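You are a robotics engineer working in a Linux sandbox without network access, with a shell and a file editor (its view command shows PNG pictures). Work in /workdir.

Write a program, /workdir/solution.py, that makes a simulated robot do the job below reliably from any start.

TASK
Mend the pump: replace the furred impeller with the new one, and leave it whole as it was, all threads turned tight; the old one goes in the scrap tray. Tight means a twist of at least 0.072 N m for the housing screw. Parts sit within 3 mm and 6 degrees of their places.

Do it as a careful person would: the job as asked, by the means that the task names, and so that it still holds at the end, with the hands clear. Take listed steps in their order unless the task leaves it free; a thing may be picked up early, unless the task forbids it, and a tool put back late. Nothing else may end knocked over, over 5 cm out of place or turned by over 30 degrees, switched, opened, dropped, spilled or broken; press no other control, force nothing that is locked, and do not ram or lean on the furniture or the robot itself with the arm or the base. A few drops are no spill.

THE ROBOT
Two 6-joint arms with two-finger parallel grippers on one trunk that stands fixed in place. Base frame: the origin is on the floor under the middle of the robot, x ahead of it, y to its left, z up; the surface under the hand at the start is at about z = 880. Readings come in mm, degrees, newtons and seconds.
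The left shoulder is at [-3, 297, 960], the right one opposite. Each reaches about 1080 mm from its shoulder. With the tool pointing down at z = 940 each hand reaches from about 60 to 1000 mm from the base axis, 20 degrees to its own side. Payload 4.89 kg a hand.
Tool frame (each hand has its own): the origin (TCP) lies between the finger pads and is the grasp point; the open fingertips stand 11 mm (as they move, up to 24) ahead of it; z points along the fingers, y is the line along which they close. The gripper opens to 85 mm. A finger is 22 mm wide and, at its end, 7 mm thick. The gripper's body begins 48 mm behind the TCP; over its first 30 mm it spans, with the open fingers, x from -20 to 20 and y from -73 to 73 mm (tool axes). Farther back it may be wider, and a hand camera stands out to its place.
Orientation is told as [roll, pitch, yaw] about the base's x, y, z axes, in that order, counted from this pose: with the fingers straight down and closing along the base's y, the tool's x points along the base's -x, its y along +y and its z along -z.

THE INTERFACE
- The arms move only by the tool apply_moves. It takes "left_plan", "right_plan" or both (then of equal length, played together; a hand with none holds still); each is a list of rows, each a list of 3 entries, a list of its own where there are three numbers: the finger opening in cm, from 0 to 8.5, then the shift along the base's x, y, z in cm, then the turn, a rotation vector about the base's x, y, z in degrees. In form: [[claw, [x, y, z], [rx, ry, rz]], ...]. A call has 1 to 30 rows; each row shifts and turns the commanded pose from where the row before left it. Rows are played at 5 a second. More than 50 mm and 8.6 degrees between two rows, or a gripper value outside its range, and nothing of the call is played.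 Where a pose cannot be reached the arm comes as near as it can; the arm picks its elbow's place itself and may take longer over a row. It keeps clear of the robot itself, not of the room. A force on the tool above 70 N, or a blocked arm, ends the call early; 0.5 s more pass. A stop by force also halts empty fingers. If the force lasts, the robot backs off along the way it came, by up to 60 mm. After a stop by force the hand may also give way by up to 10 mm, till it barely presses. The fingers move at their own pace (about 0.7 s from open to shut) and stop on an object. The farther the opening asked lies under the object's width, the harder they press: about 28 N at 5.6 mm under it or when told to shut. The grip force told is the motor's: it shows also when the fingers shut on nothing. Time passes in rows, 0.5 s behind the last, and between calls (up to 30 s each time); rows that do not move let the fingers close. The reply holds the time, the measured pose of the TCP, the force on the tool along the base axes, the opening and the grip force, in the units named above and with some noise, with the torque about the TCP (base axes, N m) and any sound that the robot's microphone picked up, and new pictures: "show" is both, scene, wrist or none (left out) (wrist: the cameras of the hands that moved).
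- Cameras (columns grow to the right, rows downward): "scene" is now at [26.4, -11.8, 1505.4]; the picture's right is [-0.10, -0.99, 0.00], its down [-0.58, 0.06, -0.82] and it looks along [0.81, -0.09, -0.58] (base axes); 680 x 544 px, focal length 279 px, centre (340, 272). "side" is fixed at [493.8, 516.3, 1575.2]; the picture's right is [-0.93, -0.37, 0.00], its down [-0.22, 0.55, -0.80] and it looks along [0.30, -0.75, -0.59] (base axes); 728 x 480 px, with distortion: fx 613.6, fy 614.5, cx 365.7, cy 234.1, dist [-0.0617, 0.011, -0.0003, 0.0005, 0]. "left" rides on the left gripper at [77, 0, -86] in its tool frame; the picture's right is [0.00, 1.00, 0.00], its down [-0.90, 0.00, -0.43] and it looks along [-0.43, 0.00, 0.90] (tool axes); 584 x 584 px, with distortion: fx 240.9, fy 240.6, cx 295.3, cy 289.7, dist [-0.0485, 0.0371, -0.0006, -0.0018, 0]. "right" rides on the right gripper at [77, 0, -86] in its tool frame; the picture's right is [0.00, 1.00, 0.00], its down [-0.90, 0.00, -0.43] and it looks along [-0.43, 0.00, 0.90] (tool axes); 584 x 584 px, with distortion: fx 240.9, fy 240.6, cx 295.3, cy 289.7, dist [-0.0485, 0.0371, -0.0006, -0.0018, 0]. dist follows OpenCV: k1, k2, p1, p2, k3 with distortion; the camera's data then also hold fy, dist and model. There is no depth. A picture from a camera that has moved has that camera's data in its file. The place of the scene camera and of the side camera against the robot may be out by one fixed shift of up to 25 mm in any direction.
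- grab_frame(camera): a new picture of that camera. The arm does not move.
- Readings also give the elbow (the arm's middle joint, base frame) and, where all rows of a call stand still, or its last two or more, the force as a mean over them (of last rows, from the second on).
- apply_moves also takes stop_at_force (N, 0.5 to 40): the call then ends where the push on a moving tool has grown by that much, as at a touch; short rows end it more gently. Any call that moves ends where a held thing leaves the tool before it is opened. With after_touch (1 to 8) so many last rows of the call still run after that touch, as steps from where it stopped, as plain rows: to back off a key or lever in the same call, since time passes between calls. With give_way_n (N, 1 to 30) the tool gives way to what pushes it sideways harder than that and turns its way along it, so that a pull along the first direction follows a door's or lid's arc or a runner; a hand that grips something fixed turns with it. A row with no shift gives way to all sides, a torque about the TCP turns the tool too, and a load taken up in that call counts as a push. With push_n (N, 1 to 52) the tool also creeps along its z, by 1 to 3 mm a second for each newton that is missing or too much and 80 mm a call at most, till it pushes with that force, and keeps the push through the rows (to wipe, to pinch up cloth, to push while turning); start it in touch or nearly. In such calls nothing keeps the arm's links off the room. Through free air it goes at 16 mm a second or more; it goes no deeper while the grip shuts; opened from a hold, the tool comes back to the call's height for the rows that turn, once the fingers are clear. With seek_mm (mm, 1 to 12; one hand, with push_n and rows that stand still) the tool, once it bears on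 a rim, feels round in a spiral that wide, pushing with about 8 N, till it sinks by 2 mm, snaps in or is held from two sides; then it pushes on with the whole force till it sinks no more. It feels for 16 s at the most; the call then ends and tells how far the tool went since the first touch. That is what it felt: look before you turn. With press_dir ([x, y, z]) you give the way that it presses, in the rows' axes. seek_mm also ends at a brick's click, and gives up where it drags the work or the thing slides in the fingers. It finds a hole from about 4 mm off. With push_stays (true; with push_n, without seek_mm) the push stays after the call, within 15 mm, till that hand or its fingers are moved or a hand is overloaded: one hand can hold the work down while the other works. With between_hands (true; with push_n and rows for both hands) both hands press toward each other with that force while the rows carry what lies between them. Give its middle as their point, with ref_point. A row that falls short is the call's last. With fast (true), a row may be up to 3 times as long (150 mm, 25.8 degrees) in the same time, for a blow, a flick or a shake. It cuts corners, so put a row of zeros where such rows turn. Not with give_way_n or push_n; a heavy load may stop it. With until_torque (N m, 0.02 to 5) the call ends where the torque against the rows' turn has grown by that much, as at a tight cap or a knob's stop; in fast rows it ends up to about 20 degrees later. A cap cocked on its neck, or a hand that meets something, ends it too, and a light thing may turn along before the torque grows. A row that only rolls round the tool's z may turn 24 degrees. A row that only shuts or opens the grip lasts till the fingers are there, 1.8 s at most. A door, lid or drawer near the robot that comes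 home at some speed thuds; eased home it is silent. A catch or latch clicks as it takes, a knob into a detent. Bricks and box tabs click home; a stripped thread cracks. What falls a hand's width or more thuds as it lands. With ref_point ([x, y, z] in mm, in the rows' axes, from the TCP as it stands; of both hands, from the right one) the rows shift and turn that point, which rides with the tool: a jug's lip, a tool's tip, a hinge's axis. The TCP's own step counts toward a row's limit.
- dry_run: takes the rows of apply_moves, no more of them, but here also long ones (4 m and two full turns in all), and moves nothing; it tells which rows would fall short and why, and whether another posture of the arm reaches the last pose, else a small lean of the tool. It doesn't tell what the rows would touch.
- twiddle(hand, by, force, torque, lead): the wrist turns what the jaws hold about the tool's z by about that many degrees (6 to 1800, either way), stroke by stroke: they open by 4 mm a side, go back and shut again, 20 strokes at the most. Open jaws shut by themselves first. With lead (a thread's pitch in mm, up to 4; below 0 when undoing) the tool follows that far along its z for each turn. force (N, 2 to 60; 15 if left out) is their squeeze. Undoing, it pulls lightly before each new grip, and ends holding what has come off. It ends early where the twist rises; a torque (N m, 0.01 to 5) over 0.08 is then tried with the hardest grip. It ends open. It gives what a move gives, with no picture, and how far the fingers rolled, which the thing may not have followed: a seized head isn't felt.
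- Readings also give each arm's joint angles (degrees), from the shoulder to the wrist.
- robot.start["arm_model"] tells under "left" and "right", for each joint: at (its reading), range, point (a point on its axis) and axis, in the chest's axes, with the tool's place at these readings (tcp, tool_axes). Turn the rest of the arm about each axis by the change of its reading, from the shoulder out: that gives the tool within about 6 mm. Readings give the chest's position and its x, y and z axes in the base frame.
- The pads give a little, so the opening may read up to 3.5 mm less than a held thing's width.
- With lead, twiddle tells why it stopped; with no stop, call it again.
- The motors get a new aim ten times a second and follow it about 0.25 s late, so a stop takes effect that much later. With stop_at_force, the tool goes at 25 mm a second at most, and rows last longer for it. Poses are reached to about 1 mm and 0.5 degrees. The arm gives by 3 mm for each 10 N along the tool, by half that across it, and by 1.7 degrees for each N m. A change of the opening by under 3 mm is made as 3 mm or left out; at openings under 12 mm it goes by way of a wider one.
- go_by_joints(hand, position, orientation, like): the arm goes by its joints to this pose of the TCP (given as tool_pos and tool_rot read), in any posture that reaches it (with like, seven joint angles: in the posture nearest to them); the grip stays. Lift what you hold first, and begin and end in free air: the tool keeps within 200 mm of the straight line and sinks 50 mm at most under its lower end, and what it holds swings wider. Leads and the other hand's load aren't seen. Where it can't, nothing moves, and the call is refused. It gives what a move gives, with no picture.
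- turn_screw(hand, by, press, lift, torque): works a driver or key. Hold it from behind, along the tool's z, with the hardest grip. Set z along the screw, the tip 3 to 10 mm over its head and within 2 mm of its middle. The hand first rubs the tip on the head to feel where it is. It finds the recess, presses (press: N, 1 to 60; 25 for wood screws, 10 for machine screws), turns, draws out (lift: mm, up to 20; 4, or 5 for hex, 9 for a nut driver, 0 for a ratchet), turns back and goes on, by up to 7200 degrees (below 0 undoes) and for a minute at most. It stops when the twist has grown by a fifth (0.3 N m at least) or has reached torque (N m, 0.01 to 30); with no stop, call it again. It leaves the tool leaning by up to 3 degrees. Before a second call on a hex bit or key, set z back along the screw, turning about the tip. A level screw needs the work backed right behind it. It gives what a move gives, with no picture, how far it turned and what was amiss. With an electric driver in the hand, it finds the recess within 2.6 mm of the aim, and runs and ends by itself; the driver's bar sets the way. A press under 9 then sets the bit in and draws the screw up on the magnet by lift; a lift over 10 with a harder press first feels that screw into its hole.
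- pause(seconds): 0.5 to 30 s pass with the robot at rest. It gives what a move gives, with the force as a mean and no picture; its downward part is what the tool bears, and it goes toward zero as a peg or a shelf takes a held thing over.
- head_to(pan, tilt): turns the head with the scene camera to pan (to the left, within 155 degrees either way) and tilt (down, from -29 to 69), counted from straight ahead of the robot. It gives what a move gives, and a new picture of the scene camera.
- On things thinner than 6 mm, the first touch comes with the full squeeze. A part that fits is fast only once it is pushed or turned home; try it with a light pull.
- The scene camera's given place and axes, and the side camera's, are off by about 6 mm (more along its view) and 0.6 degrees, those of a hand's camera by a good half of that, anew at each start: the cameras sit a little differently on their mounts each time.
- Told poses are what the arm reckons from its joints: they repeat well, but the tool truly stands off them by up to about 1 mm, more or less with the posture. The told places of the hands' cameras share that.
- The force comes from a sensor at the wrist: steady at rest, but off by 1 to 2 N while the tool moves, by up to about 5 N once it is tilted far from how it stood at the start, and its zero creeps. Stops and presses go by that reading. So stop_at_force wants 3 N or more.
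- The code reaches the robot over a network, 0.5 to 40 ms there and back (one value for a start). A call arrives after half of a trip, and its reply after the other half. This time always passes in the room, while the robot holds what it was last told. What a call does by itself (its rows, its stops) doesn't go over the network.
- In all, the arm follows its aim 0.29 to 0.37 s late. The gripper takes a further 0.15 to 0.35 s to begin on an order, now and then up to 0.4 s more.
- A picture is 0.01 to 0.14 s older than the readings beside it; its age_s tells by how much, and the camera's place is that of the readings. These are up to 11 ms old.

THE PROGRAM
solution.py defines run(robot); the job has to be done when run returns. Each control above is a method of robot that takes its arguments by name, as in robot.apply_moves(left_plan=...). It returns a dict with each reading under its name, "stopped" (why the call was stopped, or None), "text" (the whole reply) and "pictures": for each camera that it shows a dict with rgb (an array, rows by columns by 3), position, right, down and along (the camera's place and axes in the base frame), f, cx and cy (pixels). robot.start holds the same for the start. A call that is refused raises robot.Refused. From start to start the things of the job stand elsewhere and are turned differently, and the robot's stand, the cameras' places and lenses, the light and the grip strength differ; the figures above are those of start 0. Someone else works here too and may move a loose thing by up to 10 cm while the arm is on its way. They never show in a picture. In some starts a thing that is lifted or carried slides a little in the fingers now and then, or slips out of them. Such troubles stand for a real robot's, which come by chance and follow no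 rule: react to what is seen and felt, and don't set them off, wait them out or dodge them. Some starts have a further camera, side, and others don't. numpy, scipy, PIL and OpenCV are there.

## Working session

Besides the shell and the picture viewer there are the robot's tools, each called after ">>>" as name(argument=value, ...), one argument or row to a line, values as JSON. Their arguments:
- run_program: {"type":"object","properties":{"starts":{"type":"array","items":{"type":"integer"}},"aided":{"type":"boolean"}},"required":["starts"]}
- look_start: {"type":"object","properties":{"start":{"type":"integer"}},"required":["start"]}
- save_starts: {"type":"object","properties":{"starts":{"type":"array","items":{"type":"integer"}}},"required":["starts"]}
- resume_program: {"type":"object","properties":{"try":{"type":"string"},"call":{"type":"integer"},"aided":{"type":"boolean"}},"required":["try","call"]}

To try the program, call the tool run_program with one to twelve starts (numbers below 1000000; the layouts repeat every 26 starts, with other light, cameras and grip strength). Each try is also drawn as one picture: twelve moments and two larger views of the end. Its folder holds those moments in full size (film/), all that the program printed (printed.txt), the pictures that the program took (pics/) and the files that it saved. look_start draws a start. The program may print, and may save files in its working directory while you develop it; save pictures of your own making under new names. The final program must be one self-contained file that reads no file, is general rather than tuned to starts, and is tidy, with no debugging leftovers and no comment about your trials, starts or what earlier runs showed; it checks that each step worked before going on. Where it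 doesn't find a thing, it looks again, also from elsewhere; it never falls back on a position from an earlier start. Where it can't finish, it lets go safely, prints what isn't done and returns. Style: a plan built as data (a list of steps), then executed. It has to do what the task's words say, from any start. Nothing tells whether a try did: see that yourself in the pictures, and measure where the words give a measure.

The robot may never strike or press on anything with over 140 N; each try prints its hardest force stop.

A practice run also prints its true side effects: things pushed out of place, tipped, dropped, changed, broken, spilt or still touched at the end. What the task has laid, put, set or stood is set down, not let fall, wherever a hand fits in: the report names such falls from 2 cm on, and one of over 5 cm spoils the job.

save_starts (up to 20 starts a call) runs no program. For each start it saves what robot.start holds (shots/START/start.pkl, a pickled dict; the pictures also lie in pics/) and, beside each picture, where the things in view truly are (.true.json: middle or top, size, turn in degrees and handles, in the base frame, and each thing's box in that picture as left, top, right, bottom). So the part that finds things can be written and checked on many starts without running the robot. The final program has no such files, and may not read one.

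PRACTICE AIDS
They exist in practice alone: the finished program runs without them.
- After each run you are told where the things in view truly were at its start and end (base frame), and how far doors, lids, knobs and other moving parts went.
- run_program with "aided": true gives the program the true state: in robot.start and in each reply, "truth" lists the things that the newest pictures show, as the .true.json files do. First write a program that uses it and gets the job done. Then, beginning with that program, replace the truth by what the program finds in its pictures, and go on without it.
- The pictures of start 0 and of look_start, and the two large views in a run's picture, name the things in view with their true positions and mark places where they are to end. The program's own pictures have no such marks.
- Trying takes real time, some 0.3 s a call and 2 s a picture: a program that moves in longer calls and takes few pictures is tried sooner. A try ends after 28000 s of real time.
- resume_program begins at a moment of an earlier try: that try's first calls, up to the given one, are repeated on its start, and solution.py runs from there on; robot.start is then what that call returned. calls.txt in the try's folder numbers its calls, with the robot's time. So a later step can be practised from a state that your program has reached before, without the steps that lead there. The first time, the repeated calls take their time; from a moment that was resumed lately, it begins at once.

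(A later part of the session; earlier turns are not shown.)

```bash
cd /workdir; cat src/70_job.py src/80_run.py src/00_doc.py; cat runs/063_start252/log.txt | tail -150
```

```text
# ---------------------------------------------------------------------------
# The parts, and the job as a whole
# ---------------------------------------------------------------------------

ATTEMPTS = 5
OVER_PINS, ROUND_RING = 13.5, 3.5  # heights of the housing over its seat
CAUGHT = 3.0  # a part that stops higher than this over its seat has caught on a rim

Step = namedtuple("Step", "name action remedy", defaults=[None])  # the remedy is a step for a screw that is amiss


def both_screws(name, action, remedies=(None, None)):
    return [Step(name.format(word), partial(action, side), remedy)
            for word, side, remedy in zip(("left", "right"), SIDES, remedies)]


class Job(Sorting):
    def can_work(self, tool, part, obstacles, margin):
        """Whether the hand fits in at that pose, and the arm reaches it and can lift the part free."""
        return fits_in(tool, part.width, part.claw, obstacles, margin) \
            and self.main.arm.reaches(tool, tool.shifted(Z * (part.depth + 8)), spare=margin / 4)

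    def setting(self, part, held, goal, margins=MARGINS):
        """The goal, turned by the part's fold so that the hand can set it there as it holds it; or None."""
        obstacles, bearing = self.obstacles(part), self.main.arm.bearing(goal.p)
        goals = [goal.nudged(vec(0, 0, 0, 0, 0, angle)) for angle in np.arange(0, 360, part.fold)]
        offsets = [abs(self.main.yaw_of(each @ held.inverse()) - bearing) for each in goals]
        for margin, (offset, each) in product(margins, sorted(zip(offsets, goals), key=lambda pair: pair[0])):
            if offset < 130 and self.can_work(each @ held.inverse(), part, obstacles, margin):
                return each
        return None

    def choose_grip(self, part, goal):
        """The part's pose in the tool's frame for a grip that works both where it stands and at the goal."""
        obstacles, bearing = self.obstacles(part), self.main.arm.bearing(part.pose.p)
        options = sorted(product(range(0, 31, 5), range(-120, 121, 20)), key=lambda both: both[0] + abs(both[1]) / 8)
        for margin, (lean, yaw) in product(MARGINS, options):
            axes = swing(Z, part.pose.R[:, 2]) @ leaning(bearing + yaw, lean)
            tool = backed(Pose(part.pose(Z * (part.tips + 11 * math.sin(math.radians(lean)))), axes), FINGERTIPS)
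            held = tool.inverse() @ part.pose
            if self.can_work(tool, part, obstacles, margin) and self.setting(part, held, goal, [margin]):
                log('grip for', part.name, lean, yaw, margin)  #D
                return held
        raise Trouble(f"the hand cannot get at the {part.name}")

    def take(self, part, goal):
        """Grip a part and lift it free."""
        hand = self.main
        if hand.load is part:
            return
        far = self.locate(part, hand)
        held = self.choose_grip(part, goal)
        over = hand.arm.drawn_in((part.pose @ held.inverse()).shifted(part.pose.R[:, 2] * 40))
        self.confirm(part, [far, hand.look(*self.way_over(hand, over), claw=part.claw)])
        tr(self.readings, part.name)  #D
        down = -part.pose.R[:, 2] * (part.height - part.tips + 6)
        hand.settle((part.pose @ held.inverse()).shifted(-down), pace=15)
        goal_height = hand.aim.p[2] + down[2]
        if hand.feel(down, 6) and hand.pose.p[2] > goal_height + 4:
            raise Trouble(f"the fingers met something on their way to the {part.name}")
        hand.grip(part.width)
        hand.take_up(part, part.pose)
        if not hand.draw_up(part.depth + 8):
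            hand.release(part.claw)
            raise Trouble(f"the {part.name} does not come free")

    def is_raised(self, part):
        return part.pose.p[2] > self.board.p[2] + 10

    def hover(self, goal):
        """Carry the held part over its goal, and see how it now sits in the fingers; gives the picture."""
        hand, part = self.main, self.main.load
        goal = self.setting(part, hand.held, goal)
        if not goal:
            raise Trouble(f"the {part.name} cannot be set down as it is held")
        view = hand.look(*self.way_over(hand, (goal @ hand.held.inverse()).shifted(Z * (part.depth + 8))), pace=20)
        hand.follow_load(view)
        tr(self.readings, part.name); log('      reckoned', (hand.pose @ hand.held).p)  #D
        return view

    def put(self, goal, seat=False):
        """Lower the hovering part till it stands, and let go. On a seat it is felt in if need be."""
        hand, part = self.main, self.main.load
        goal = goal.nudged(vec(0, 0, 0, 0, 0, part.fold * round(((hand.pose @ hand.held).yaw - goal.yaw) / part.fold)))

        def left_to_go():
            return (hand.pose @ hand.held).p[2] - goal.p[2]

        down = goal @ hand.held.inverse()
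        hand.settle(down.shifted(Z * (part.depth + 5)), pace=SLOW)
        on_pins = seat and part is self.housing
        if on_pins:
            if hand.feel(Z * (down.p[2] + OVER_PINS - hand.aim.p[2]), 4, 2.5):
                raise Trouble("the housing does not go over the strainer")
            hand.ease_down(down, OVER_PINS, ROUND_RING, 0.25)
        met = hand.feel(-Z * (left_to_go() + 7), 4, 2.5)
        st(hand, 'put'); log('      left', (hand.pose @ hand.held).p - goal.p)  #D
        if seat and not on_pins and left_to_go() > CAUGHT:
            hand.feel(-Z * (left_to_go() + 7), 9, 2.5)
            st(hand, 'pushed'); log('      left', (hand.pose @ hand.held).p - goal.p)  #D
        for _ in range(2):
            if seat and not on_pins and left_to_go() > CAUGHT:
                hand.play([STILL] * 2, push_n=9, seek_mm=4, press_dir=[0, 0, -1])
                extra(self.readings)  #D
                hand.aim = hand.pose
                hand.play(hand.way([Pose((hand.pose @ hand.held).p, goal.R) @ hand.held.inverse()], SLOW))
                st(hand, 'seek'); log('      left', (hand.pose @ hand.held).p - goal.p)  #D
        if not met or seat and left_to_go() > 8:
            raise Trouble(f"the {part.name} does not go down to its place")
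        part.pose = hand.pose @ hand.held if seat else goal
        hand.release(part.claw)
        st(hand, 'released')  #D
        hand.aim = hand.pose
        hand.move(hand.aim.shifted(Z * (part.height - part.tips + 10)), pace=SLOW)

    def set_aside(self, part):
        self.make_free(self.main)
        if self.main.load is part or self.is_raised(part):
            place = self.free_place(part, self.main, part.aside)
            self.take(part, place)
            self.hover(place)
            self.put(place)
        self.locate(part, self.main)
        if self.is_raised(part):
            raise Trouble(f"the {part.name} does not stand on the table")

    def tray_floor(self):
        return self.tray.pose.shifted(Z * TRAY_FLOOR)

    def scrap_old(self):
        self.make_free(self.main)
        self.locate(self.tray, self.main)
        self.take(self.old, self.tray_floor())
        pose, share = self.tray.fit([self.hover(self.tray_floor())], self.tray.pose, LEVEL)
        if share < 0.7 * SEEN or norm(pose.p - self.tray.pose.p) > 8:
            self.locate(self.tray, self.main)
            self.hover(self.tray_floor())
        self.put(self.tray_floor())
        self.check_scrap()

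    def check_scrap(self):
        view = self.locate(self.old, self.main)
        self.tray.pose, share = self.tray.fit([view], self.tray.pose, LEVEL)
        if share < 0.7 * SEEN:
            self.locate(self.tray, self.main)
        x, y, z = np.abs(self.tray.pose.inverse()(self.old.pose.p))
        if x > TRAY_HALF[0] - 20 or y > TRAY_HALF[1] - 20 or z > 12:
            raise Trouble("the furred impeller does not lie in the scrap tray")

    def inspect(self, plate):
        """Pictures from over the pump's two screws. Where the motor's face shows, its pose is taken from them."""
        hand = self.main
        square = self.pump.yaw - hand.arm.bearing(self.pump.p)
        views = [self.look_at(hand, self.pump(Z * 20), 160, square - 75 * side) for side in SIDES]
        if plate:
            pump, share = fit_pose(views, plate, self.pump, vec(3, 3, 0, 0, 0, 2))
            log('plate', pump.p, pump.yaw, share); tr(self.readings, 'motor')  #D
            if share < 0.7 * SEEN:
                raise Trouble("the motor's face is not to be made out")
            self.pump = pump
        return views

    def mount(self, part):
        """Set a part on the motor and check that it sits."""
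        self.make_free(self.main)
        if part is self.new and self.main.load is not part and norm(part.pose.p - self.pump.p) > 40:
            self.inspect(bare_plate_shape)
        self.take(part, self.pump)
        self.hover(self.pump)
        self.put(self.pump, seat=True)
        views = self.inspect(None if part is self.housing else plate_shape)
        pose, share = part.fit(views, part.pose, vec(3, 3, 3, 3, 3, 3))
        off = self.pump.inverse() @ pose
        log('SEAT', part.name, off.p, off.yaw, off.tilt, share); tr(self.readings, part.name)  #D
        askew = off.tilt > 3 or abs(wrap(off.yaw, part.fold)) > 5
        if share < 0.8 * SEEN or norm(off.p[:2]) > 2.5 or off.p[2] > 2.8 or askew:
            raise Trouble(f"the {part.name} does not sit right")
        part.pose = pose
        if part is self.housing:
            self.pump = upright((*pose.p[:2], self.pump.p[2]), pose.yaw)

    def clear_hands(self):
        self.park(self.left)
        self.park(self.right)

    def recover(self):
        """Bring both hands into free air, with what they safely hold."""
        self.grip_in_doubt = True
        for hand in (self.left, self.right):
            hand.aim = hand.pose
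            if isinstance(hand.load, Part):
                rise = min(hand.load.depth + 8, self.clear_height(hand) - hand.aim.p[2])
                hand.move(hand.arm.drawn_in(hand.aim.shifted(Z * max(rise, 0))), pace=5)
            elif isinstance(hand.load, Screw):
                self.draw_out(hand)
            elif not hand.load and hand.claw < OPEN:
                if hand.opening > 3:
                    hand.release(min(OPEN, max(hand.claw, hand.opening + 20)))
                hand.move(hand.arm.drawn_in(backed(hand.aim, 75)), pace=SLOW)
                hand.release(OPEN)

    def set_down(self):
        """Set the held part or screw on the table, to be gripped anew or to be left there."""
        for hand in (self.left, self.right):
            if isinstance(hand.load, Screw):
                self.lay_screw(hand)
        if isinstance(self.main.load, Part):
            hand, part = self.main, self.main.load
            place = self.free_place(part, hand, part.aside)
            place = self.setting(part, hand.held, place) or place
            hand.move(*self.way_over(hand, (place @ hand.held.inverse()).shifted(Z * (part.depth + 8))), pace=20)
            self.put(place)

    def give_up(self):
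        """Let go of everything safely."""
        attempt(self.robot, self.set_down)
        if self.holder and not self.other(self.holder).load:
            attempt(self.robot, self.return_driver)
        attempt(self.robot, self.clear_hands)

    def plan(self):
        undoing = both_screws("undo the {} screw", self.undo)
        putting_in = both_screws("put in the {} screw", self.put_in)
        return [
            Step("find the pump", self.find_board),
            Step("calibrate the helper's camera", lambda: self.calibrate(self.helper)),
            Step("calibrate the main hand's camera", lambda: self.calibrate(self.main)),
            Step("note the places", self.note_places),
            *undoing,
            *both_screws("take out the {} screw", self.take_out, undoing),
            Step("take off the housing", partial(self.set_aside, self.housing)),
            Step("take off the strainer", partial(self.set_aside, self.strainer)),
            Step("put the furred impeller in the scrap tray", self.scrap_old),
            Step("fit the new impeller", partial(self.mount, self.new)),
            Step("fit the strainer", partial(self.mount, self.strainer)),
            Step("fit the housing", partial(self.mount, self.housing)),
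            *putting_in,
            *both_screws("tighten the {} screw", self.tighten, putting_in),
            Step("put the screwdriver back", self.return_driver),
            Step("clear the hands", self.clear_hands),
        ]
def attempt(robot, action):
    """Run an action; gives what went wrong, or None."""
    try:
        action()
    except (Trouble, robot.Refused, cv2.error, np.linalg.LinAlgError) as trouble:
        return trouble
    return None


def execute(robot, job):
    plan, failures = job.plan(), Counter()
    while plan:
        step = plan[0]
        log('STEP', step.name, 't', job.readings['t']); dump(job, f'step_{int(job.readings["t"])}')  #D
        trouble = attempt(robot, step.action)
        if not trouble:
            plan, job.headroom = plan[1:], HEADROOM
            continue
        print(f"Trying to {step.name}: {trouble}.")
        log('TROUBLE', trouble, 't', job.readings['t']); tr(robot.grab_frame(camera='scene'), '')  #D
        failures[step.name] += 1
        job.headroom += 60 * isinstance(trouble, Bumped)
        attempt(robot, job.recover)
        if failures[step.name] >= ATTEMPTS:
            job.give_up()
            print("Not done: " + "; ".join(step.name for step in plan) + ".")
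            return
        if failures[step.name] >= 2 or isinstance(trouble, Slid):
            attempt(robot, job.set_down)
        if isinstance(trouble, ScrewAmiss) and step.remedy:
            plan = [step.remedy, *plan]
    print("Done: the pump has its new impeller and both screws are tight.")


def run(robot):
    execute(robot, Job(robot))
"""Replace the furred impeller of a drain pump.

The job is a list of steps (Job.plan) that execute() works through: undo and take out the two screws, lift off
the housing and the strainer, scrap the old impeller, fit the new one, put the rest back and tighten the screws.
Things are found by fitting the edges of their shapes to the cameras' pictures, and are set down by feel.
A step that does not work out raises Trouble; the hands then draw clear, and the step is tried afresh.
"""
STEP find the pump t 0.0
board [831.95  15.34 889.81] 0.62 0.9
STEP calibrate the helper's camera t 2.9
  pic 1 right
  pic 2 right
  pic 3 right
calib right [-36.  16.   0.] [-1.25  0.79 -3.86  0.    0.    0.  ] [-0.14  0.21 -0.03  0.09  0.04 -0.07 -0.74 -1.6  -0.04 -0.04 -0.05  0.31  0.21 -0.33  0.    0.    0.   -0.11] [0.87 0.88 0.99 0.72 0.93 0.99 0.88 0.78 1.  ]
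STEP calibrate the main hand's camera t 17.3
  pic 4 left
  pic 5 left
  pic 6 left
calib left [2. 1. 0.] [0.92 1.82 2.48 0.   0.   0.  ] [ 0.13 -0.32  0.19 -0.14 -0.15 -0.2  -2.2  -0.96 -0.82 -0.06  0.   -0.45  0.19 -0.06  0.    0.    0.   -0.03] [0.92 0.8  0.86 0.78 0.96 1.   0.85 0.77 0.96]
STEP note the places t 32.8
      fit new impeller [751.53 -79.25 889.25] -18.4 0.7 share 0.8 colour 1.0
      fit new impeller [ 745.98 -101.63  888.94] 2.8 20.5 share 0.32 colour 0.0
      fit new impeller [728.73 -93.08 888.67] -1.9 18.4 share 0.3 colour 1.0
      fit new impeller [861.33 -36.83 889.38] -18.6 20.4 share 0.17 colour 1.0
      fit new impeller [718.83 -84.53 888.77] -30.2 17.3 share 0.3 colour 1.0
      fit new impeller [751.01 -79.67 889.4 ] -18.4 0.7 share 0.65 colour 1.0
      fit new impeller [749.7  -85.52 886.55] -23.1 8.6 share 0.53 colour 1.0
      fit new impeller [ 748.21 -106.7   887.16] -4.9 25.1 share 0.3 colour 0.0
      fit new impeller [747.85 -98.21 887.16] -12.7 26.2 share 0.24 colour 0.0
      fit new impeller [843.02 -54.46 888.85] 1.8 19.8 share 0.2 colour 1.0
      fit new impeller [751.18 -78.89 890.49] -19.0 0.1 share 0.9 colour 1.0
      fit new impeller [750.32 -82.67 888.27] -24.8 7.5 share 0.49 colour 1.0
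      fit new impeller [739.5  -88.26 892.24] 2.4 24.3 share 0.27 colour 1.0
      fit new impeller [811.76 -61.62 890.59] -4.1 17.5 share 0.1 colour 0.0
      fit new impeller [726.32 -90.44 889.16] -0.6 21.1 share 0.24 colour 1.0
noted new impeller [ -43.83 -108.66    1.36] -19.01 0.9
      fit screwdriver [858.47 -45.5  901.84] -0.3 93.0 share 0.8 colour 1.0
      fit screwdriver [ 848.81 -139.12  903.59] 169.4 93.0 share 0.42 colour 1.0
      fit screwdriver [831.34 -49.83 901.72] 16.8 93.0 share 0.36 colour 1.0
      fit screwdriver [856.33 -43.54 905.4 ] -0.4 93.0 share 0.68 colour 1.0
      fit screwdriver [ 850.78 -143.57  902.79] 173.0 93.0 share 0.23 colour 1.0
      fit screwdriver [ 861.51 -146.55  897.84] 169.9 93.0 share 0.25 colour 1.0
      fit screwdriver [856.44 -43.27 906.13] -0.4 93.1 share 0.81 colour 1.0
      fit screwdriver [ 850.87 -140.95  900.42] 170.0 93.0 share 0.26 colour 1.0
      fit screwdriver [762.36 -50.65 904.44] 93.0 93.0 share 0.2 colour 1.0
noted screwdriver [ 61.43 -73.05  16.99] -0.43 0.81
      fit scrap tray [804.98 219.74 888.7 ] -90.2 0.0 share 0.8 colour 1.0
      fit scrap tray [804.82 233.84 889.04] -90.1 0.0 share 0.51 colour 1.0
      fit scrap tray [826.74 219.36 889.04] -90.1 0.0 share 0.57 colour 1.0
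      fit scrap tray [804.68 195.78 889.08] -90.1 0.0 share 0.29 colour 1.0
      fit scrap tray [765.43 219.43 889.03] -89.9 0.0 share 0.5 colour 0.0
      fit scrap tray [805.06 220.35 889.35] -90.0 0.0 share 0.6 colour 1.0
      fit scrap tray [804.91 151.79 889.16] -90.2 0.0 share 0.42 colour 0.0
      fit scrap tray [805.05 195.79 889.3 ] -90.1 0.0 share 0.42 colour 1.0
      fit scrap tray [817.5  207.89 889.14] 0.1 0.0 share 0.4 colour 1.0
      fit scrap tray [785.66 139.32 889.14] -0.1 0.0 share 0.47 colour 0.0
      fit scrap tray [806.12 218.99 889.05] -90.5 0.0 share 0.98 colour 1.0
      fit scrap tray [767.57 219.16 889.23] -90.2 0.0 share 0.46 colour 0.0
      fit scrap tray [805.48 168.21 889.13] 88.7 0.0 share 0.36 colour 0.0
      fit scrap tray [818.74 206.34 889.15] -0.5 0.0 share 0.55 colour 0.0
      fit scrap tray [805.77 191.76 888.94] -91.2 0.0 share 0.43 colour 0.0
noted scrap tray [ 11.11 189.22  -0.09] -90.49 0.98
STEP undo the left screw t 32.8
  pic 7 right
      fit screwdriver [855.64 -42.94 908.18] -0.5 93.1 share 0.89 colour 1.0
  pic 8 right
      fit screwdriver [855.66 -43.1  908.58] -0.5 93.3 share 0.81 colour 1.0
grip t 79.6 right [851.0, -130.3, 919.3] [-14.7, -3.6, 89.5] F [-5.3, -1.0, 7.3] T [0.05, -0.09, 0.01] op 28.1 35.3 J 64.2 -78.1 
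  pic 9 right
  pic 10 left
held right [-86.19   0.01  16.27] [118.31  -0.32  17.76] moved [ 0.21 -0.32  2.26] 0.76
closing -75.02
   STOP left 95.8 stopped in row 6 (left hand): the force on the tool changed by as much as was asked; the commanded pose now lies on the row's line, as far along as th
grip t 98.8 left [774.9, -79.8, 1057.3] [-43.7, 10.2, 10.9] F [-0.1, -0.4, 0.6] T [0.29, -0.02, -0.11] op 28.8 36.5 J 56.3 35.7 
taken [ -0.69  -0.   -49.35] [ -0.31   0.   155.15]
  pic 11 left
      in hand screwdriver jump 0.68 [-0.58  0.   -0.  ] [ 0.68  0.   -0.  ] -0.0 pad -0.28 0.56
      pump [-0.11  0.39  0.  ] 0.14 0.69 tip [ -0.31   0.   155.2 ]
  pic 12 left
      in hand screwdriver jump 1.12 [-1.12  0.   -0.01] [ 0.86  0.   -0.  ] -0.0 pad -0.31 0.57
      pump [-0.26 -0.27  0.  ] -0.04 0.8 tip [ -1.44   0.   155.19]
   STOP left 120.4 stopped in row 9 (left hand): the force on the tool changed by as much as was asked; the commanded pose now lies on the row's line, as far along as th
contact [-0.26 47.06  8.38]
  stroke 124.8 [-0.9   0.59  7.67] [-0.6 -0.5  7.8] -0.02 28.8
  pic 13 left
      in hand screwdriver jump 0.07 [ 0.06 -0.    0.  ] [-0.07  0.   -0.  ] -0.0 pad -0.34 0.64
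      pump [ 0.11 -0.09  0.  ] -0.21 0.78 tip [ -1.44   0.   155.19]
  stroke 133.2 [-1.15  0.23  8.37] [-0.5 -0.8  7.9] -0.01 28.8
  pic 14 left
      in hand screwdriver jump 0.33 [-0.33 -0.   -0.  ] [-0.  0.  0.] 0.0 pad -0.41 0.56
      pump [0.02 0.18 0.  ] -0.24 0.76 tip [ -1.44   0.   155.19]
  stroke 141.6 [-1.07 -0.2   9.07] [-0.6 -0.5  8.4] -0.02 28.8
  pic 15 left
      in hand screwdriver jump 0.48 [-0.48 -0.   -0.  ] [-0.16  0.    0.  ] -0.0 pad -0.57 0.58
      pump [-0.08 -0.16  0.  ] -0.3 0.75 tip [ -1.44   0.   155.19]
  stroke 150.0 [-1.06  0.03  9.57] [-0.2 -0.6  7.6] -0.02 28.8
  pic 16 left
      in hand screwdriver jump 0.61 [-0.61 -0.   -0.  ] [-0.04  0.    0.  ] -0.0 pad -0.52 0.58
      pump [-0.07  0.27  0.  ] -0.3 0.77 tip [ -1.44   0.   155.19]
  stroke 159.9 [-0.82 -0.13  9.97] [-0.5 -0.4  8.7] -0.03 28.8
  pic 17 left
      in hand screwdriver jump 0.25 [-0.25 -0.   -0.  ] [-0.14  0.    0.  ] -0.0 pad -0.48 0.6
      pump [ 0.06 -0.03  0.  ] -0.27 0.76 tip [ -1.44   0.   155.19]
  stroke 168.6 [-0.54  0.19 10.57] [0.1 0.6 8.5] -0.02 28.8
  pic 18 left
      in hand screwdriver jump 0.45 [-0.45 -0.   -0.  ] [-0.08  0.    0.  ] -0.0 pad -0.5 0.61
      pump [-0.07 -0.04  0.  ] -0.33 0.75 tip [ -1.44   0.   155.19]
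  stroke 177.0 [-0.63  0.59 11.17] [-1.1  0.3  7.8] -0.01 28.8
  pic 19 left
      in hand screwdriver jump 0.37 [ 0.06 -0.    0.  ] [-0.36  0.   -0.  ] -0.0 pad -0.55 0.65
      pump [-0.07 -0.3   0.  ] -0.29 0.76 tip [ -1.44   0.   155.19]
  stroke 185.4 [-0.18  0.2  11.77] [-0.8  1.1  7.9] -0.01 28.8
  pic 20 left
      in hand screwdriver jump 0.32 [ 0.16 -0.    0.  ] [-0.32  0.   -0.  ] -0.0 pad -0.49 0.56
      pump [-0.08  0.26  0.  ] -0.32 0.77 tip [ -1.44   0.   155.19]
  stroke 193.9 [-0.16  0.31 11.88] [-0.2  0.   5.4] -0.0 28.8
STEP undo the right screw t 197.8
  pic 21 left
      in hand screwdriver jump 14.31 [14.31 -0.   -0.24] [0.21 0.   0.13] -0.0 pad 4.11 0.6
      pump [0.7 0.  0. ] -0.21 0.78 tip [ 12.87  -0.   154.95]
  pic 22 left
      in hand screwdriver jump 0.55 [ 0.55  0.   -0.05] [-0.26  0.   -0.  ] 0.0 pad 4.09 0.6
      pump [0.22 0.24 0.  ] -0.34 0.8 tip [ 12.87  -0.   154.95]
   STOP left 215.2 stopped in row 8 (left hand): the force on the tool changed by as much as was asked; the commanded pose now lies on the row's line, as far along as th
contact [  1.3  -48.     8.29]
straightened t 218.1 left [800.9, -6.0, 1117.7] [-4.0, -4.8, -0.3] F [-3.2, -3.1, 9.7] T [-0.17, 0.52, -0.05] op 28.8 35.6 J 1.2 19.9 
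  pic 23 left
      in hand screwdriver jump 16.03 [16.    0.   -0.84] [-6.18 -0.   -0.28] -0.01 pad 4.55 0.53
      pump [-0.16 -0.05  0.  ] -0.29 0.79 tip [ 15.97  -0.   154.69]
straightened t 225.8 left [805.6, -3.5, 1117.2] [-4.2, -5.2, -0.2] F [-2.8, -2.5, 21.1] T [-0.4, 0.37, 0.02] op 28.8 35.5 J 1.0 19.7 
  pic 24 left
      in hand screwdriver jump 3.07 [ 3.07  0.   -0.  ] [ 1.63 -0.   -0.04] 0.0 pad 6.62 0.27
      pump [ 0.11 -0.    0.  ] -0.23 0.81 tip [  3.    -0.   155.57]
TROUBLE the screwdriver has slid too far in the grip t 230.2
STEP undo the right screw t 235.6
  pic 25 left
      in hand screwdriver jump 3.09 [ 3.08  0.   -0.08] [-0.57  0.   -0.14] -0.0 pad 7.14 0.15
      in hand screwdriver jump 40.21 [-21.35   0.     7.17] [35.86  0.   16.85] -0.02 pad 25.42 0.78
closing -179.92
grip t 258.4 right [767.8, -119.6, 1030.7] [-17.8, -41.7, 114.6] F [18.4, -4.0, 2.1] T [0.4, 0.11, -0.36] op 31.2 35.9 J 74.7 -107.7 
TROUBLE the right hand has not got hold t 258.4
STEP undo the right screw t 263.8
TROUBLE the left hand fell short of its goal t 264.6
STEP undo the right screw t 269.8
  pic 26 left
      in hand screwdriver jump 0.62 [-0.62 -0.   -0.03] [-0.29  0.    0.07] 0.01 pad 25.03 0.41
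closing -179.58
grip t 283.0 right [780.5, -111.2, 1040.5] [-17.4, -42.4, 114.2] F [19.8, -3.5, 2.0] T [0.55, 0.08, -0.46] op 31.9 35.7 J 70.7 -106.7 
TROUBLE the right hand has not got hold t 283.0
STEP undo the right screw t 289.6
TROUBLE the left hand fell short of its goal t 290.5
  pic 27 left
      in hand screwdriver jump 0.22 [ 0.22 -0.    0.03] [-0.06  0.   -0.06] -0.0 pad 25.44 0.38
closing 179.81
grip t 304.6 right [780.6, -112.0, 1040.9] [-17.4, -42.6, 114.0] F [20.5, -4.3, 2.7] T [0.34, 0.18, -0.29] op 31.2 35.4 J 70.8 -106.7 
   STOP left 306.1 stopped in row 6 (right hand): the held thing left the tool; the commanded pose is now the measured one
```

```bash
cd /workdir; cat src/30_shapes.py; ls runs/063_start252 | head -80; cat dev/core.py; cat dev/t76.py; cat dev/res.py
```

```text
# ---------------------------------------------------------------------------
# The things of the job. Each frame lies in the middle of the thing's underside
# (the board's: on its top, under the pump), with x away from the pump's outlet.
# ---------------------------------------------------------------------------

TABLE_TOP = 880.0
BOARD_MIDDLE, BOARD_HALF, BOARD_THICK = vec(10, 0, 0), (85.0, 280.0), 10.0
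# Outlines of the board's edge, the cradle, the rack and the peg: the middle and the half size of each.
FIXTURES = ((BOARD_MIDDLE - 4 * Z, BOARD_HALF), (vec(0, 0, 10), (59.0, 68.0)),
            (vec(-20, -227, 16), (12.0, 40.0)), (vec(-20, -130, 16), (2.5, 2.5)))
PLATE_TOP = 66.0  # the motor's face, over the board
FLANGE_HALF, FLANGE_THICK = (50.0, 56.0), 5.0
BOWL_RADIUS, BOWL_TOP = 39.0, 58.7
INLET_RADIUS, INLET_BORE, INLET_TOP = 16.0, 11.8, 84.1
OUTLET, OUTLET_RADIUS = vec(-68, 0, 23.5), 11.0
SCREWS = (vec(0, 48, 0), vec(0, -48, 0))
PINS = (vec(36, 44, 11.1), vec(36, -44, 11.1))
SHAFT_TOP = 21.5
TRAY_HALF, TRAY_FLOOR, TRAY_TOP = (60.0, 47.5), 4.0, 28.0

HOUSING = [(0, BOWL_RADIUS), (BOWL_TOP, BOWL_RADIUS), (BOWL_TOP + 0.1, INLET_RADIUS), (INLET_TOP, INLET_RADIUS)]
STRAINER = [(0, 30), (33, 30), (33.1, 8), (50, 8)]
IMPELLER = [(0, 25), (12, 25), (12.1, 8), (27, 8)]
SCREW = [(-14, 2), (-2, 2), (-1.9, 4.5), (2, 4.5)]  # from the middle of its head
TRAY = [(0, TRAY_HALF[1]), (TRAY_TOP, TRAY_HALF[1])]
PUMP = [(0, 75), (PLATE_TOP + 5, 75), (PLATE_TOP + BOWL_TOP, 42), (PLATE_TOP + INLET_TOP, 18)]

# The driver's frame lies in its handle's end, with z toward the tip.
BUTT = [(0, 6), (1, 10), (3, 13.3), (6, 15.4), (16.3, 16.3)]
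GRIP = [(16.3, 16.3), (54, 16.1), (66, 14.6), (77.5, 12.4)]
COLLAR = [(77.5, 12.4), (84, 12.1), (93, 13.2), (98, 12.4), (101, 9.4), (102, 5)]
SHAFT = [(102.1, 2.9), (189, 2.9)]
BIT = [(189, 2.8), (200, 2.7), (202.5, 2.0), (204.5, 0.8)]
DRIVER = BUTT + GRIP + COLLAR + SHAFT + BIT
TIP = vec(0, 0, 204.5)


def board_shape(eye):
    outline = rectangle(*BOARD_HALF, 0.0, WARM, gap=6.0)
    outline[:, :3] += BOARD_MIDDLE
    outline[faces_eye(outline, eye), 2] = -BOARD_THICK
    return unhidden(outline, eye, lambda points: within(PUMP, points))


def housing_shape(eye):
    flange = rectangle(*FLANGE_HALF, FLANGE_THICK, LIGHT)
    flange = flange[(flange[:, 0] > -49) | (np.abs(flange[:, 1]) > 18)]
    flange[faces_eye(flange, eye), 2] = 0.3
    samples = np.vstack([flange, circle(BOWL_TOP * Z, BOWL_RADIUS, count=72),
                         flanks(eye, [(FLANGE_THICK + 3, BOWL_RADIUS), (BOWL_TOP - 2, BOWL_RADIUS)], gap=5.0)])
    return np.vstack([unhidden(samples, eye, lambda points: within(HOUSING, points)),
                      circle(INLET_TOP * Z, INLET_BORE, -LIGHT)])


def outlet_shape(eye):
    """The housing's outlet and its holes for the pins, which tell its front from its back."""
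    samples = np.vstack([circle(OUTLET, OUTLET_RADIUS, count=30, axes=(Y, Z))]
                        + [circle((*pin[:2], FLANGE_THICK), 2.6, -LIGHT, 12) for pin in PINS])
    return unhidden(samples, eye, lambda points: within(HOUSING, points))


def driver_shape(eye):
    samples = np.vstack([flanks(eye, BUTT, RED, 1.0), flanks(eye, GRIP, -LIGHT), flanks(eye, COLLAR, RED, 1.0),
                         flanks(eye, SHAFT, ANY, 4.0), flanks(eye, BIT, -LIGHT, 1.0),
                         arc(eye, *GRIP[0], Z, RED), arc(eye, *GRIP[-1], -Z, RED), arc(eye, *BIT[0], -Z, -LIGHT)])
    return unhidden(samples, eye, lambda points: within(DRIVER, points))


def bands_shape(eye):
    """The red edges of the handle, which show against any background."""
    return np.vstack([arc(eye, *GRIP[0], Z, RED), arc(eye, *GRIP[-1], -Z, RED), arc(eye, 97.5, 12.5, Z, RED),
                      flanks(eye, COLLAR[1:3], RED, 1.0)])


def handle_shape(eye):
    samples = driver_shape(eye)
    return samples[samples[:, 2] < SHAFT[0][0]]


def plate_shape(eye):
    outline = rectangle(*FLANGE_HALF, 0.0, BLUE)
    return np.vstack([outline[~faces_eye(outline, eye)]]
                     + [circle(screw, 2.8, -LIGHT, 12) for screw in SCREWS]
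                     + [circle(pin, 2.3, LIGHT, 12) for pin in PINS])


def bare_plate_shape(eye):
    return np.vstack([plate_shape(eye), circle(SHAFT_TOP * Z, 3.1, LIGHT, 36)])


def strainer_shape(eye):
    rim = circle(31 * Z, 29.7, BLUE)
    rim[faces_eye(rim, eye), 2] = 3.0
    samples = np.vstack([rim, circle(30.5 * Z, 26.4, -BLUE), spokes(8, 12, 25, 2.35, 32.6, BLUE),
                         flanks(eye, [(6, 29.7), (30, 29.7)], BLUE), flanks(eye, [(35, 8), (49, 8)], BLUE)])
    return unhidden(samples, eye, lambda points: within([(33, 8.5), (50, 8.5)], points))


def impeller_shape(eye, mix):
    samples = np.vstack([circle(3 * Z, 25.1, mix, 60), spokes(6, 11, 23.5, 1.3, 12, LIGHT)])
    return np.vstack([unhidden(samples, eye, lambda points: within([(0, 8.5), (27, 8.5)], points)),
                      circle(27 * Z, 8.1, LIGHT, 20), circle(27 * Z, 3.0, -LIGHT, 16)])


def screw_shape(eye):
    return np.vstack([flanks(eye, SCREW[:2], -LIGHT, 1.0), arc(eye, *SCREW[0], -Z, -LIGHT)[::4],
                      flanks(eye, SCREW[2:], ANY, 0.8), arc(eye, *SCREW[2], -Z, ANY)[::2],
                      arc(eye, *SCREW[3], Z, ANY)[::2]])


def head_shape(eye):
    return circle(0 * Z, SCREW[-1][1], ANY, 30)


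def tray_shape(eye):
    rim = rectangle(*TRAY_HALF, TRAY_TOP, RED, gap=4.0, corner=10.0)
    rim[faces_eye(rim, eye), 2] = 10.0
    return rim


def fingers_shape(eye):
    """The outline of the wide open fingers' pads, in the tool's frame."""
    rows = []
    for s in (-1, 1):
        rows += [line((8.5, s * 44.5, 11), (8.5, s * 48, 11), X, -LIGHT, 0.4),
                 line((5.5, s * 42.75, 11), (-5, s * 42.75, 11), -s * Y, -LIGHT, 1.0),
                 line((-10.3, s * 42.5, 4), (-10.3, s * 42.5, -23), -X, -LIGHT, 2.0),
                 line((9, s * 50.65, 9), (9, s * 50.65, 3), s * Y, -LIGHT, 1.0)]
    return np.vstack(rows)


def blueness(view, points):
    """Over a half where the points are bluer than the picture as a whole, under it where they are redder."""
    red, _, blue = view.colours_of(points).mean(axis=0) / np.maximum(np.median(view.rgb[::4, ::4], axis=(0, 1)), 1)
    return blue / (red + blue)


class Thing:
    """Something to look for, which looks the same when turned by its fold."""

    gap, spread = 4.0, vec(10, 10, 1, 0.2, 0.2, 10)
    slide, least_slide = vec(2, 1, 2, 0.3, 3, 2), 2.8  # how it may move in a grip, and what can be seen of that
    # Where to look for it in a grip, the likely places first (across, outward, swivel),
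    # in how many pixels round them, and what share of its edges must show there.
    slips, reaches, seen_in_grip = [list(product([0], (0, 3, 6, 9), [0]))], (5, 4, 3, 2, 1.5), SEEN / 2
    lying, middle = np.eye(3), vec(0, 0, 15)
    footprint = (38.0, 38.0)  # half the size of the bare spot that it is set down on

    def __init__(self, name, shape, profile, fold, juts=()):
        self.name, self.fold = name, fold
        self.shape = self.boldest = shape
        self.radius, self.height = max(radius for _, radius in profile), profile[-1][0]
        self.pose = None  # where it was last seen
        self.outline = np.vstack([circle(z * Z, radius) for z, radius in profile] + list(juts))[:, :3]

    def turns(self):
        return yaws(7.5, self.fold / 2)

    def fit(self, views, guess, spread):
        """Its pose near a guess, and the share of its edges that were found."""
        pose, share = fit_pose(views, self.shape, guess, spread)
        log('      fit', self.name, pose.p, round(pose.yaw, 1), round(pose.tilt, 1), 'share', share, 'colour', float(self.has_its_colour(views[-1], pose)))  #D
        return pose, share * self.has_its_colour(views[-1], pose)

    def has_its_colour(self, view, pose):
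        return True

    def shape_in_hand(self, view, pose):
        return view.past_grippers(self.shape, pose)

    def detect(self, view, place, span):
        """Its best fit in a picture, within the span round a place."""
        guesses = scan(view, self.shape, Pose(place, self.lying), self.turns(), span, max(self.gap, span / 65))[:5]
        return max((self.fit([view], guess, self.spread) for guess in guesses), key=lambda found: found[1])

    def hull(self):
        """Points round it, in the base frame."""
        return self.pose(self.outline)

    def fall(self, pose):
        """Reckon where it is after it has slipped out of a hand at that pose."""
        self.pose = Pose((*(pose(self.middle) - self.lying @ self.middle)[:2], TABLE_TOP + 5), self.lying)


class Part(Thing):
    """A part of the pump, which is gripped from above by its stem."""

    aside = 130.0  # how far to the pump's left it waits on the table

    def __init__(self, name, shape, profile, fold, depth, **more):
        super().__init__(name, shape, profile, fold, **more)
        self.depth = depth  # how far it must rise to come free
        self.tips, self.width = profile[-2][0] + 2.5, 2 * profile[-1][1]  # of the fingers on its stem
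        self.claw = self.width + 20


class Housing(Part):
    spread, seen_in_grip, footprint, aside = vec(10, 10, 2, 3, 3, 10), 0.85 * SEEN, (45.0, 56.0), 0.0

    def __init__(self):
        super().__init__("housing", housing_shape, HOUSING, 360, 57,
                         juts=[rectangle(*FLANGE_HALF, 14.0), line((-68, 0, 35), (-39, 0, 35), Z)])

    def detect(self, view, place, span):
        """After a fall it may stand tilted over an edge."""
        found = [super().detect(view, place, span)]
        if found[0][1] < 0.65:
            guesses = scan(view, self.shape, Pose(found[0][0].p), tilted(self.turns(), 6.5), 18, 3.0)
            found += [self.fit([view], guess, self.spread) for guess in guesses[:3]]
        pose, share = max(found, key=lambda each: each[1])
        both_ways = [pose.nudged(vec(0, 0, 0, 0, 0, angle)) for angle in (0, 180)]
        shares = [fit_pose([view], outlet_shape, each, vec(0.3, 0.3, 0.3, 0, 0, 0), (1.5,))[1] for each in both_ways]
        return both_ways[np.argmax(shares)], share


class SmallPart(Part):
    """A light round part, which may lie tilted over an edge or on a peg."""

    gap, spread = 2.5, vec(10, 10, 8, 10, 10, 10)

    def turns(self):
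        return tilted(yaws(15, self.fold / 2), 19)


class Impeller(SmallPart):
    """The furred impeller is browner than the picture as a whole, the new one is not."""

    def __init__(self, name, mix, blues):
        super().__init__(name, lambda eye: impeller_shape(eye, mix), IMPELLER, 60, 27)
        self.blues = blues

    def has_its_colour(self, view, pose):
        return self.blues[0] <= blueness(view, pose(circle(self.height * Z, 5.5, count=12)[:, :3])) <= self.blues[1]


class Tray(Thing):
    def __init__(self):
        super().__init__("scrap tray", tray_shape, TRAY, 180, juts=[rectangle(*TRAY_HALF, TRAY_TOP)])

    def has_its_colour(self, view, pose):
        red, green, _ = view.colours_of(pose(rectangle(*np.subtract(TRAY_HALF, 8), TRAY_TOP)[:, :3])).T
        return np.mean(green < 0.6 * red) > 0.6


class Screw(Thing):
    """A loose screw. It is grey, unlike the wood. It lies on its side, but after a fall it may stand on either end."""

    gap, spread, tip, middle = 0.8, vec(3, 0, 3, 0, 10, 0), SCREW[0][0] * Z, SCREW[0][0] * Z / 2
    tilt, footprint = 78.0, (22.0, 22.0)
    lying = turn(X * tilt)
    # Seen from above: boxes on its head, on its dark shaft, and on the ground at its ends and its sides.
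    head, shaft = (0, 0, 4, 1.6), (0, 8, 1.5, 5)
    ground = ((0, -7, 4, 1.5), (0, 19, 3, 1.5), (6.5, 10, 2, 4), (-6.5, 10, 2, 4), (9, 0, 1.5, 3), (-9, 0, 1.5, 3))

    def __init__(self):
        super().__init__("screw", screw_shape, SCREW, 360)
        self.place = None  # where it waits on the table

    def sightings(self, view, floor, span):
        """Poses of what may be screws within the span round a place on a floor, each with how well it fits."""
        grid = floor + 3.5 * Z + level_grid(span + 15, self.gap)
        odd, dark = standing_out(view, grid)
        searched = view.inside(view.pixels(grid), 12) & (np.abs(grid - floor).max(axis=-1) < span)
        return [*self.lying_ones(view, grid, searched, odd, dark), *self.standing_ones(view, grid, searched, odd)]

    def lying_ones(self, view, grid, searched, odd, dark):
        turns, scores = yaws(12, 180), []
        for matrix in turns:
            body = box_means(odd, self.gap, matrix, self.head) + box_means(dark, self.gap, matrix, self.shaft)
            ground = [box_means(odd, self.gap, matrix, box) for box in self.ground]
            scores.append(searched * ((body - np.minimum(*ground[:2])) / 2 - np.mean(ground, axis=0)))
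        for score, which, place in peaks(scores, grid, 25)[:8]:
            if score > 0.4:
                guess = scan(view, self.shape, Pose(place + 1.4 * Z, turns[which] @ self.lying), yaws(3, 12), 3, 0.7)[0]
                pose, share = fit_pose([view], self.shape, guess, self.spread, (3, 2, 1.5))
                if blueness(view, pose(np.linspace(self.tip, 0 * Z, 14))) > 0.44:
                    yield pose, (score + share) / 2

    def standing_ones(self, view, grid, searched, odd):
        """These are round specks. The head of a lying screw is one too, so they count for little."""
        body = box_means(odd, self.gap, np.eye(3), (0, 0, 4, 4))
        ground = np.mean([box_means(odd, self.gap, matrix, (0, 11, 4, 2)) for matrix in yaws(45, 180)], axis=0)
        for score, _, place in peaks([searched * (body - ground) / (0.15 + body)], grid, 25)[:6]:
            guess = scan(view, head_shape, Pose(place), [np.eye(3)], 4, 0.7)[0]
            pose, share = fit_pose([view], head_shape, guess, vec(3, 3, 6, 0, 0, 0), (2, 1.5))
            if blueness(view, pose(circle(0 * Z, 3, count=8)[:, :3])) > 0.48:
                yield Pose((*pose.p[:2], place[2] + 1.4), turn(X * 1)), SEEN + (score + share - 1.15) / 9


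class Driver(Thing):
    """The screwdriver. After a fall it may lean on something, or stand in a screw."""

    spread, lying, middle = vec(10, 5, 10, 0.3, 10, 0), turn(X * 93.2), vec(0, 0, 80)
    slide, least_slide = vec(2, 1, 0, 0.5, 2, 0), 0.8
    slips = [[(0, 0, 0)], list(product(range(-20, 21, 4), (0, 6, 12), range(-20, 21, 4)))]
    reaches = (8, 6, 4, 3, 2, 1.5)
    # By how much the tip points down, and how high the handle's end is over the table.
    attitudes = ((3, 22), (78, 283), (-17, 17), (86, 287), (68, 272), (25, 100), (0, 95), (-38, 17), (48, 170))

    def __init__(self):
        super().__init__("screwdriver", driver_shape, DRIVER, 360)
        self.boldest = handle_shape

    def shape_in_hand(self, view, pose):
        return bands_shape

    def detect(self, view, place, span):
        best, spread = (None, 0.0), self.spread
        for pitch, height in self.attitudes:
            start = Pose((*place[:2], TABLE_TOP + height), turn(X * (90 + pitch)))
            step = 9 / max(0.2, math.cos(math.radians(pitch)))
            for guess in scan(view, handle_shape, start, yaws(step, 180), span, 5.5)[:3]:
                guess = fit_pose([view], handle_shape, guess, spread, (8, 6, 4, 3))[0]
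                best = max(best, self.fit([view], guess, spread), key=lambda found: found[1])
            if best[1] > 0.58:
                break
            spread = vec(10, 10, 10, 10, 10, 0)
        return best

    def fall(self, pose):
        super().fall(pose)
        if pose.tilt > 160:
            self.pose = pose
calls.txt
film
film.png
log.txt
pics
printed.txt
solution.py
step_0.txt
step_17.txt
step_197.txt
step_2.txt
step_235.txt
step_263.txt
step_269.txt
step_289.txt
step_32.txt
v001.pkl
v002.pkl
v003.pkl
v004.pkl
v005.pkl
v006.pkl
v007.pkl
v008.pkl
v009.pkl
v010.pkl
v011.pkl
v012.pkl
v013.pkl
v014.pkl
v015.pkl
v016.pkl
v017.pkl
v018.pkl
v019.pkl
v020.pkl
v021.pkl
v022.pkl
v023.pkl
v024.pkl
v025.pkl
v026.pkl
v027.pkl
import glob, pickle, os
from PIL import Image, ImageDraw
for _f in sorted(glob.glob('/workdir/src/*.py')): exec(compile(open(_f).read(), _f, 'exec'))
from cam import zoom, mont
def load(p): return pickle.load(open(p if p.endswith('.pkl') else p+'.pkl','rb'))
def overlay(view, items, k=3, box=None, reach=1.5):
    """items: (shape, pose)"""
    allp=[]; data=[]
    for shape,pose in items:
        seen=view.pose.inverse()@pose; s=view.past_grippers(shape,pose)(seen.inverse().p)
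        px,n=in_picture(view,seen,s); g,_,f=find_edges(view,seen,s,reach); data.append((px,g,f)); allp.append(px[view.inside(px)])
    if box is None:
        a=np.vstack(allp); lo=np.maximum(a.min(0)-12,0).astype(int); hi=np.minimum(a.max(0)+12,view.rgb.shape[1::-1]).astype(int); box=(*lo,*hi)
    if k>20: k=max(1,int(k/max(box[2]-box[0],box[3]-box[1])))
    im=np.array(zoom(view.rgb,box,k,0))
    for px,g,f in data:
        for a,b,c in zip(px,g,f):
            q=np.int32((a-box[:2]+.5)*k*16)
            cv2.circle(im,tuple(q),20,(0,255,0) if c and norm(a-b)<.8 else (255,0,255),-1,cv2.LINE_AA,4)
    return im
def hv(path,h,mount=np.zeros(6)):
    p=load(path); return View(p,np.array(p['reading'][h+'_tool_pos']),mount)
def sv(s,h,mount=np.zeros(6)):
    d=load(f'/workdir/shots/{s}/start'); return View(d['pictures'][h],np.array(d[h+'_tool_pos']) if h in('left','right') else None,mount)
def rv(run,i):
    p=load(f'/workdir/runs/{run}/v{i:03d}'); h=p['hand']; v=View(p,np.array(p['reading'][h+'_tool_pos']),p['mount']); v.reading=p['reading']; v.hand=h; v.grippers=[(tool_of(v,n),v.reading[n+'_opening']) for n in ('left','right')]
    return v
def tool_of(v,h):
    r=v.reading; return Pose(r[h+'_tool_pos'],Rotation.from_euler('xyz',r[h+'_tool_rot'],degrees=True).as_matrix()@DOWN)
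np.set_printoptions(suppress=True,linewidth=200)
def log(*a): print(*[np.round(x, 2) if isinstance(x, (np.ndarray, float)) else x for x in a])
import sys; sys.path.insert(0,'/workdir/dev')
from core import *
# usage: RUN x y z half i j k : zoom round a base point
run=sys.argv[1]; p=vec(*map(float,sys.argv[2:5])); half=float(sys.argv[5])
ims=[]
for i in sys.argv[6:]:
    v=rv(run,int(i)); c=v.pixels(p); d=norm(v.pose.p-p); h=int(half*241/d*1.15)
    M=np.array([[240/h,0,240-c[0]*240/h],[0,240/h,240-c[1]*240/h]])
    im=cv2.warpAffine(v.rgb,M,(480,480),flags=cv2.INTER_CUBIC); cv2.putText(im,i,(5,20),0,.7,(255,0,0),2); ims.append(im)
while len(ims)%4: ims.append(ims[0]*0)
cv2.imwrite('/tmp/a.png',np.vstack([np.hstack(ims[k:k+4]) for k in range(0,len(ims),4)])[...,::-1])
"""usage: res.py N_STEPS RUN:t ... : prints an experiment that resumes each from its dumped step"""
import sys,re
n=int(sys.argv[1]); out={}
for a in sys.argv[2:]:
    run,t=a.split(':'); st=eval(open(f'/workdir/runs/{run}/step_{t}.txt').read())
    name=[m.group(1) for m in re.finditer(r'STEP (.*) t ([\d.]+)',open(f'/workdir/runs/{run}/log.txt').read()) if int(float(m.group(2)))==int(t)][-1]
    calls=[l.split() for l in open(f'/workdir/runs/{run}/calls.txt') if l.split()[0].isdigit()]
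    k=[c[0] for c in calls if float(c[1])<=st['_t']+.05][-1]
    print(run,'call',k,name,file=sys.stderr); out[st['_t']]=(name,st)
print(f'''STATES={out!r}
def run(robot):
    name, state = STATES[min(STATES, key=lambda t: abs(t - robot.start['t']))]
    job = restore(robot, state); plan = job.plan(); i = [s.name for s in plan].index(name)
    job.plan = lambda: plan[i:i + {n}]
    execute(robot, job)
''')
```

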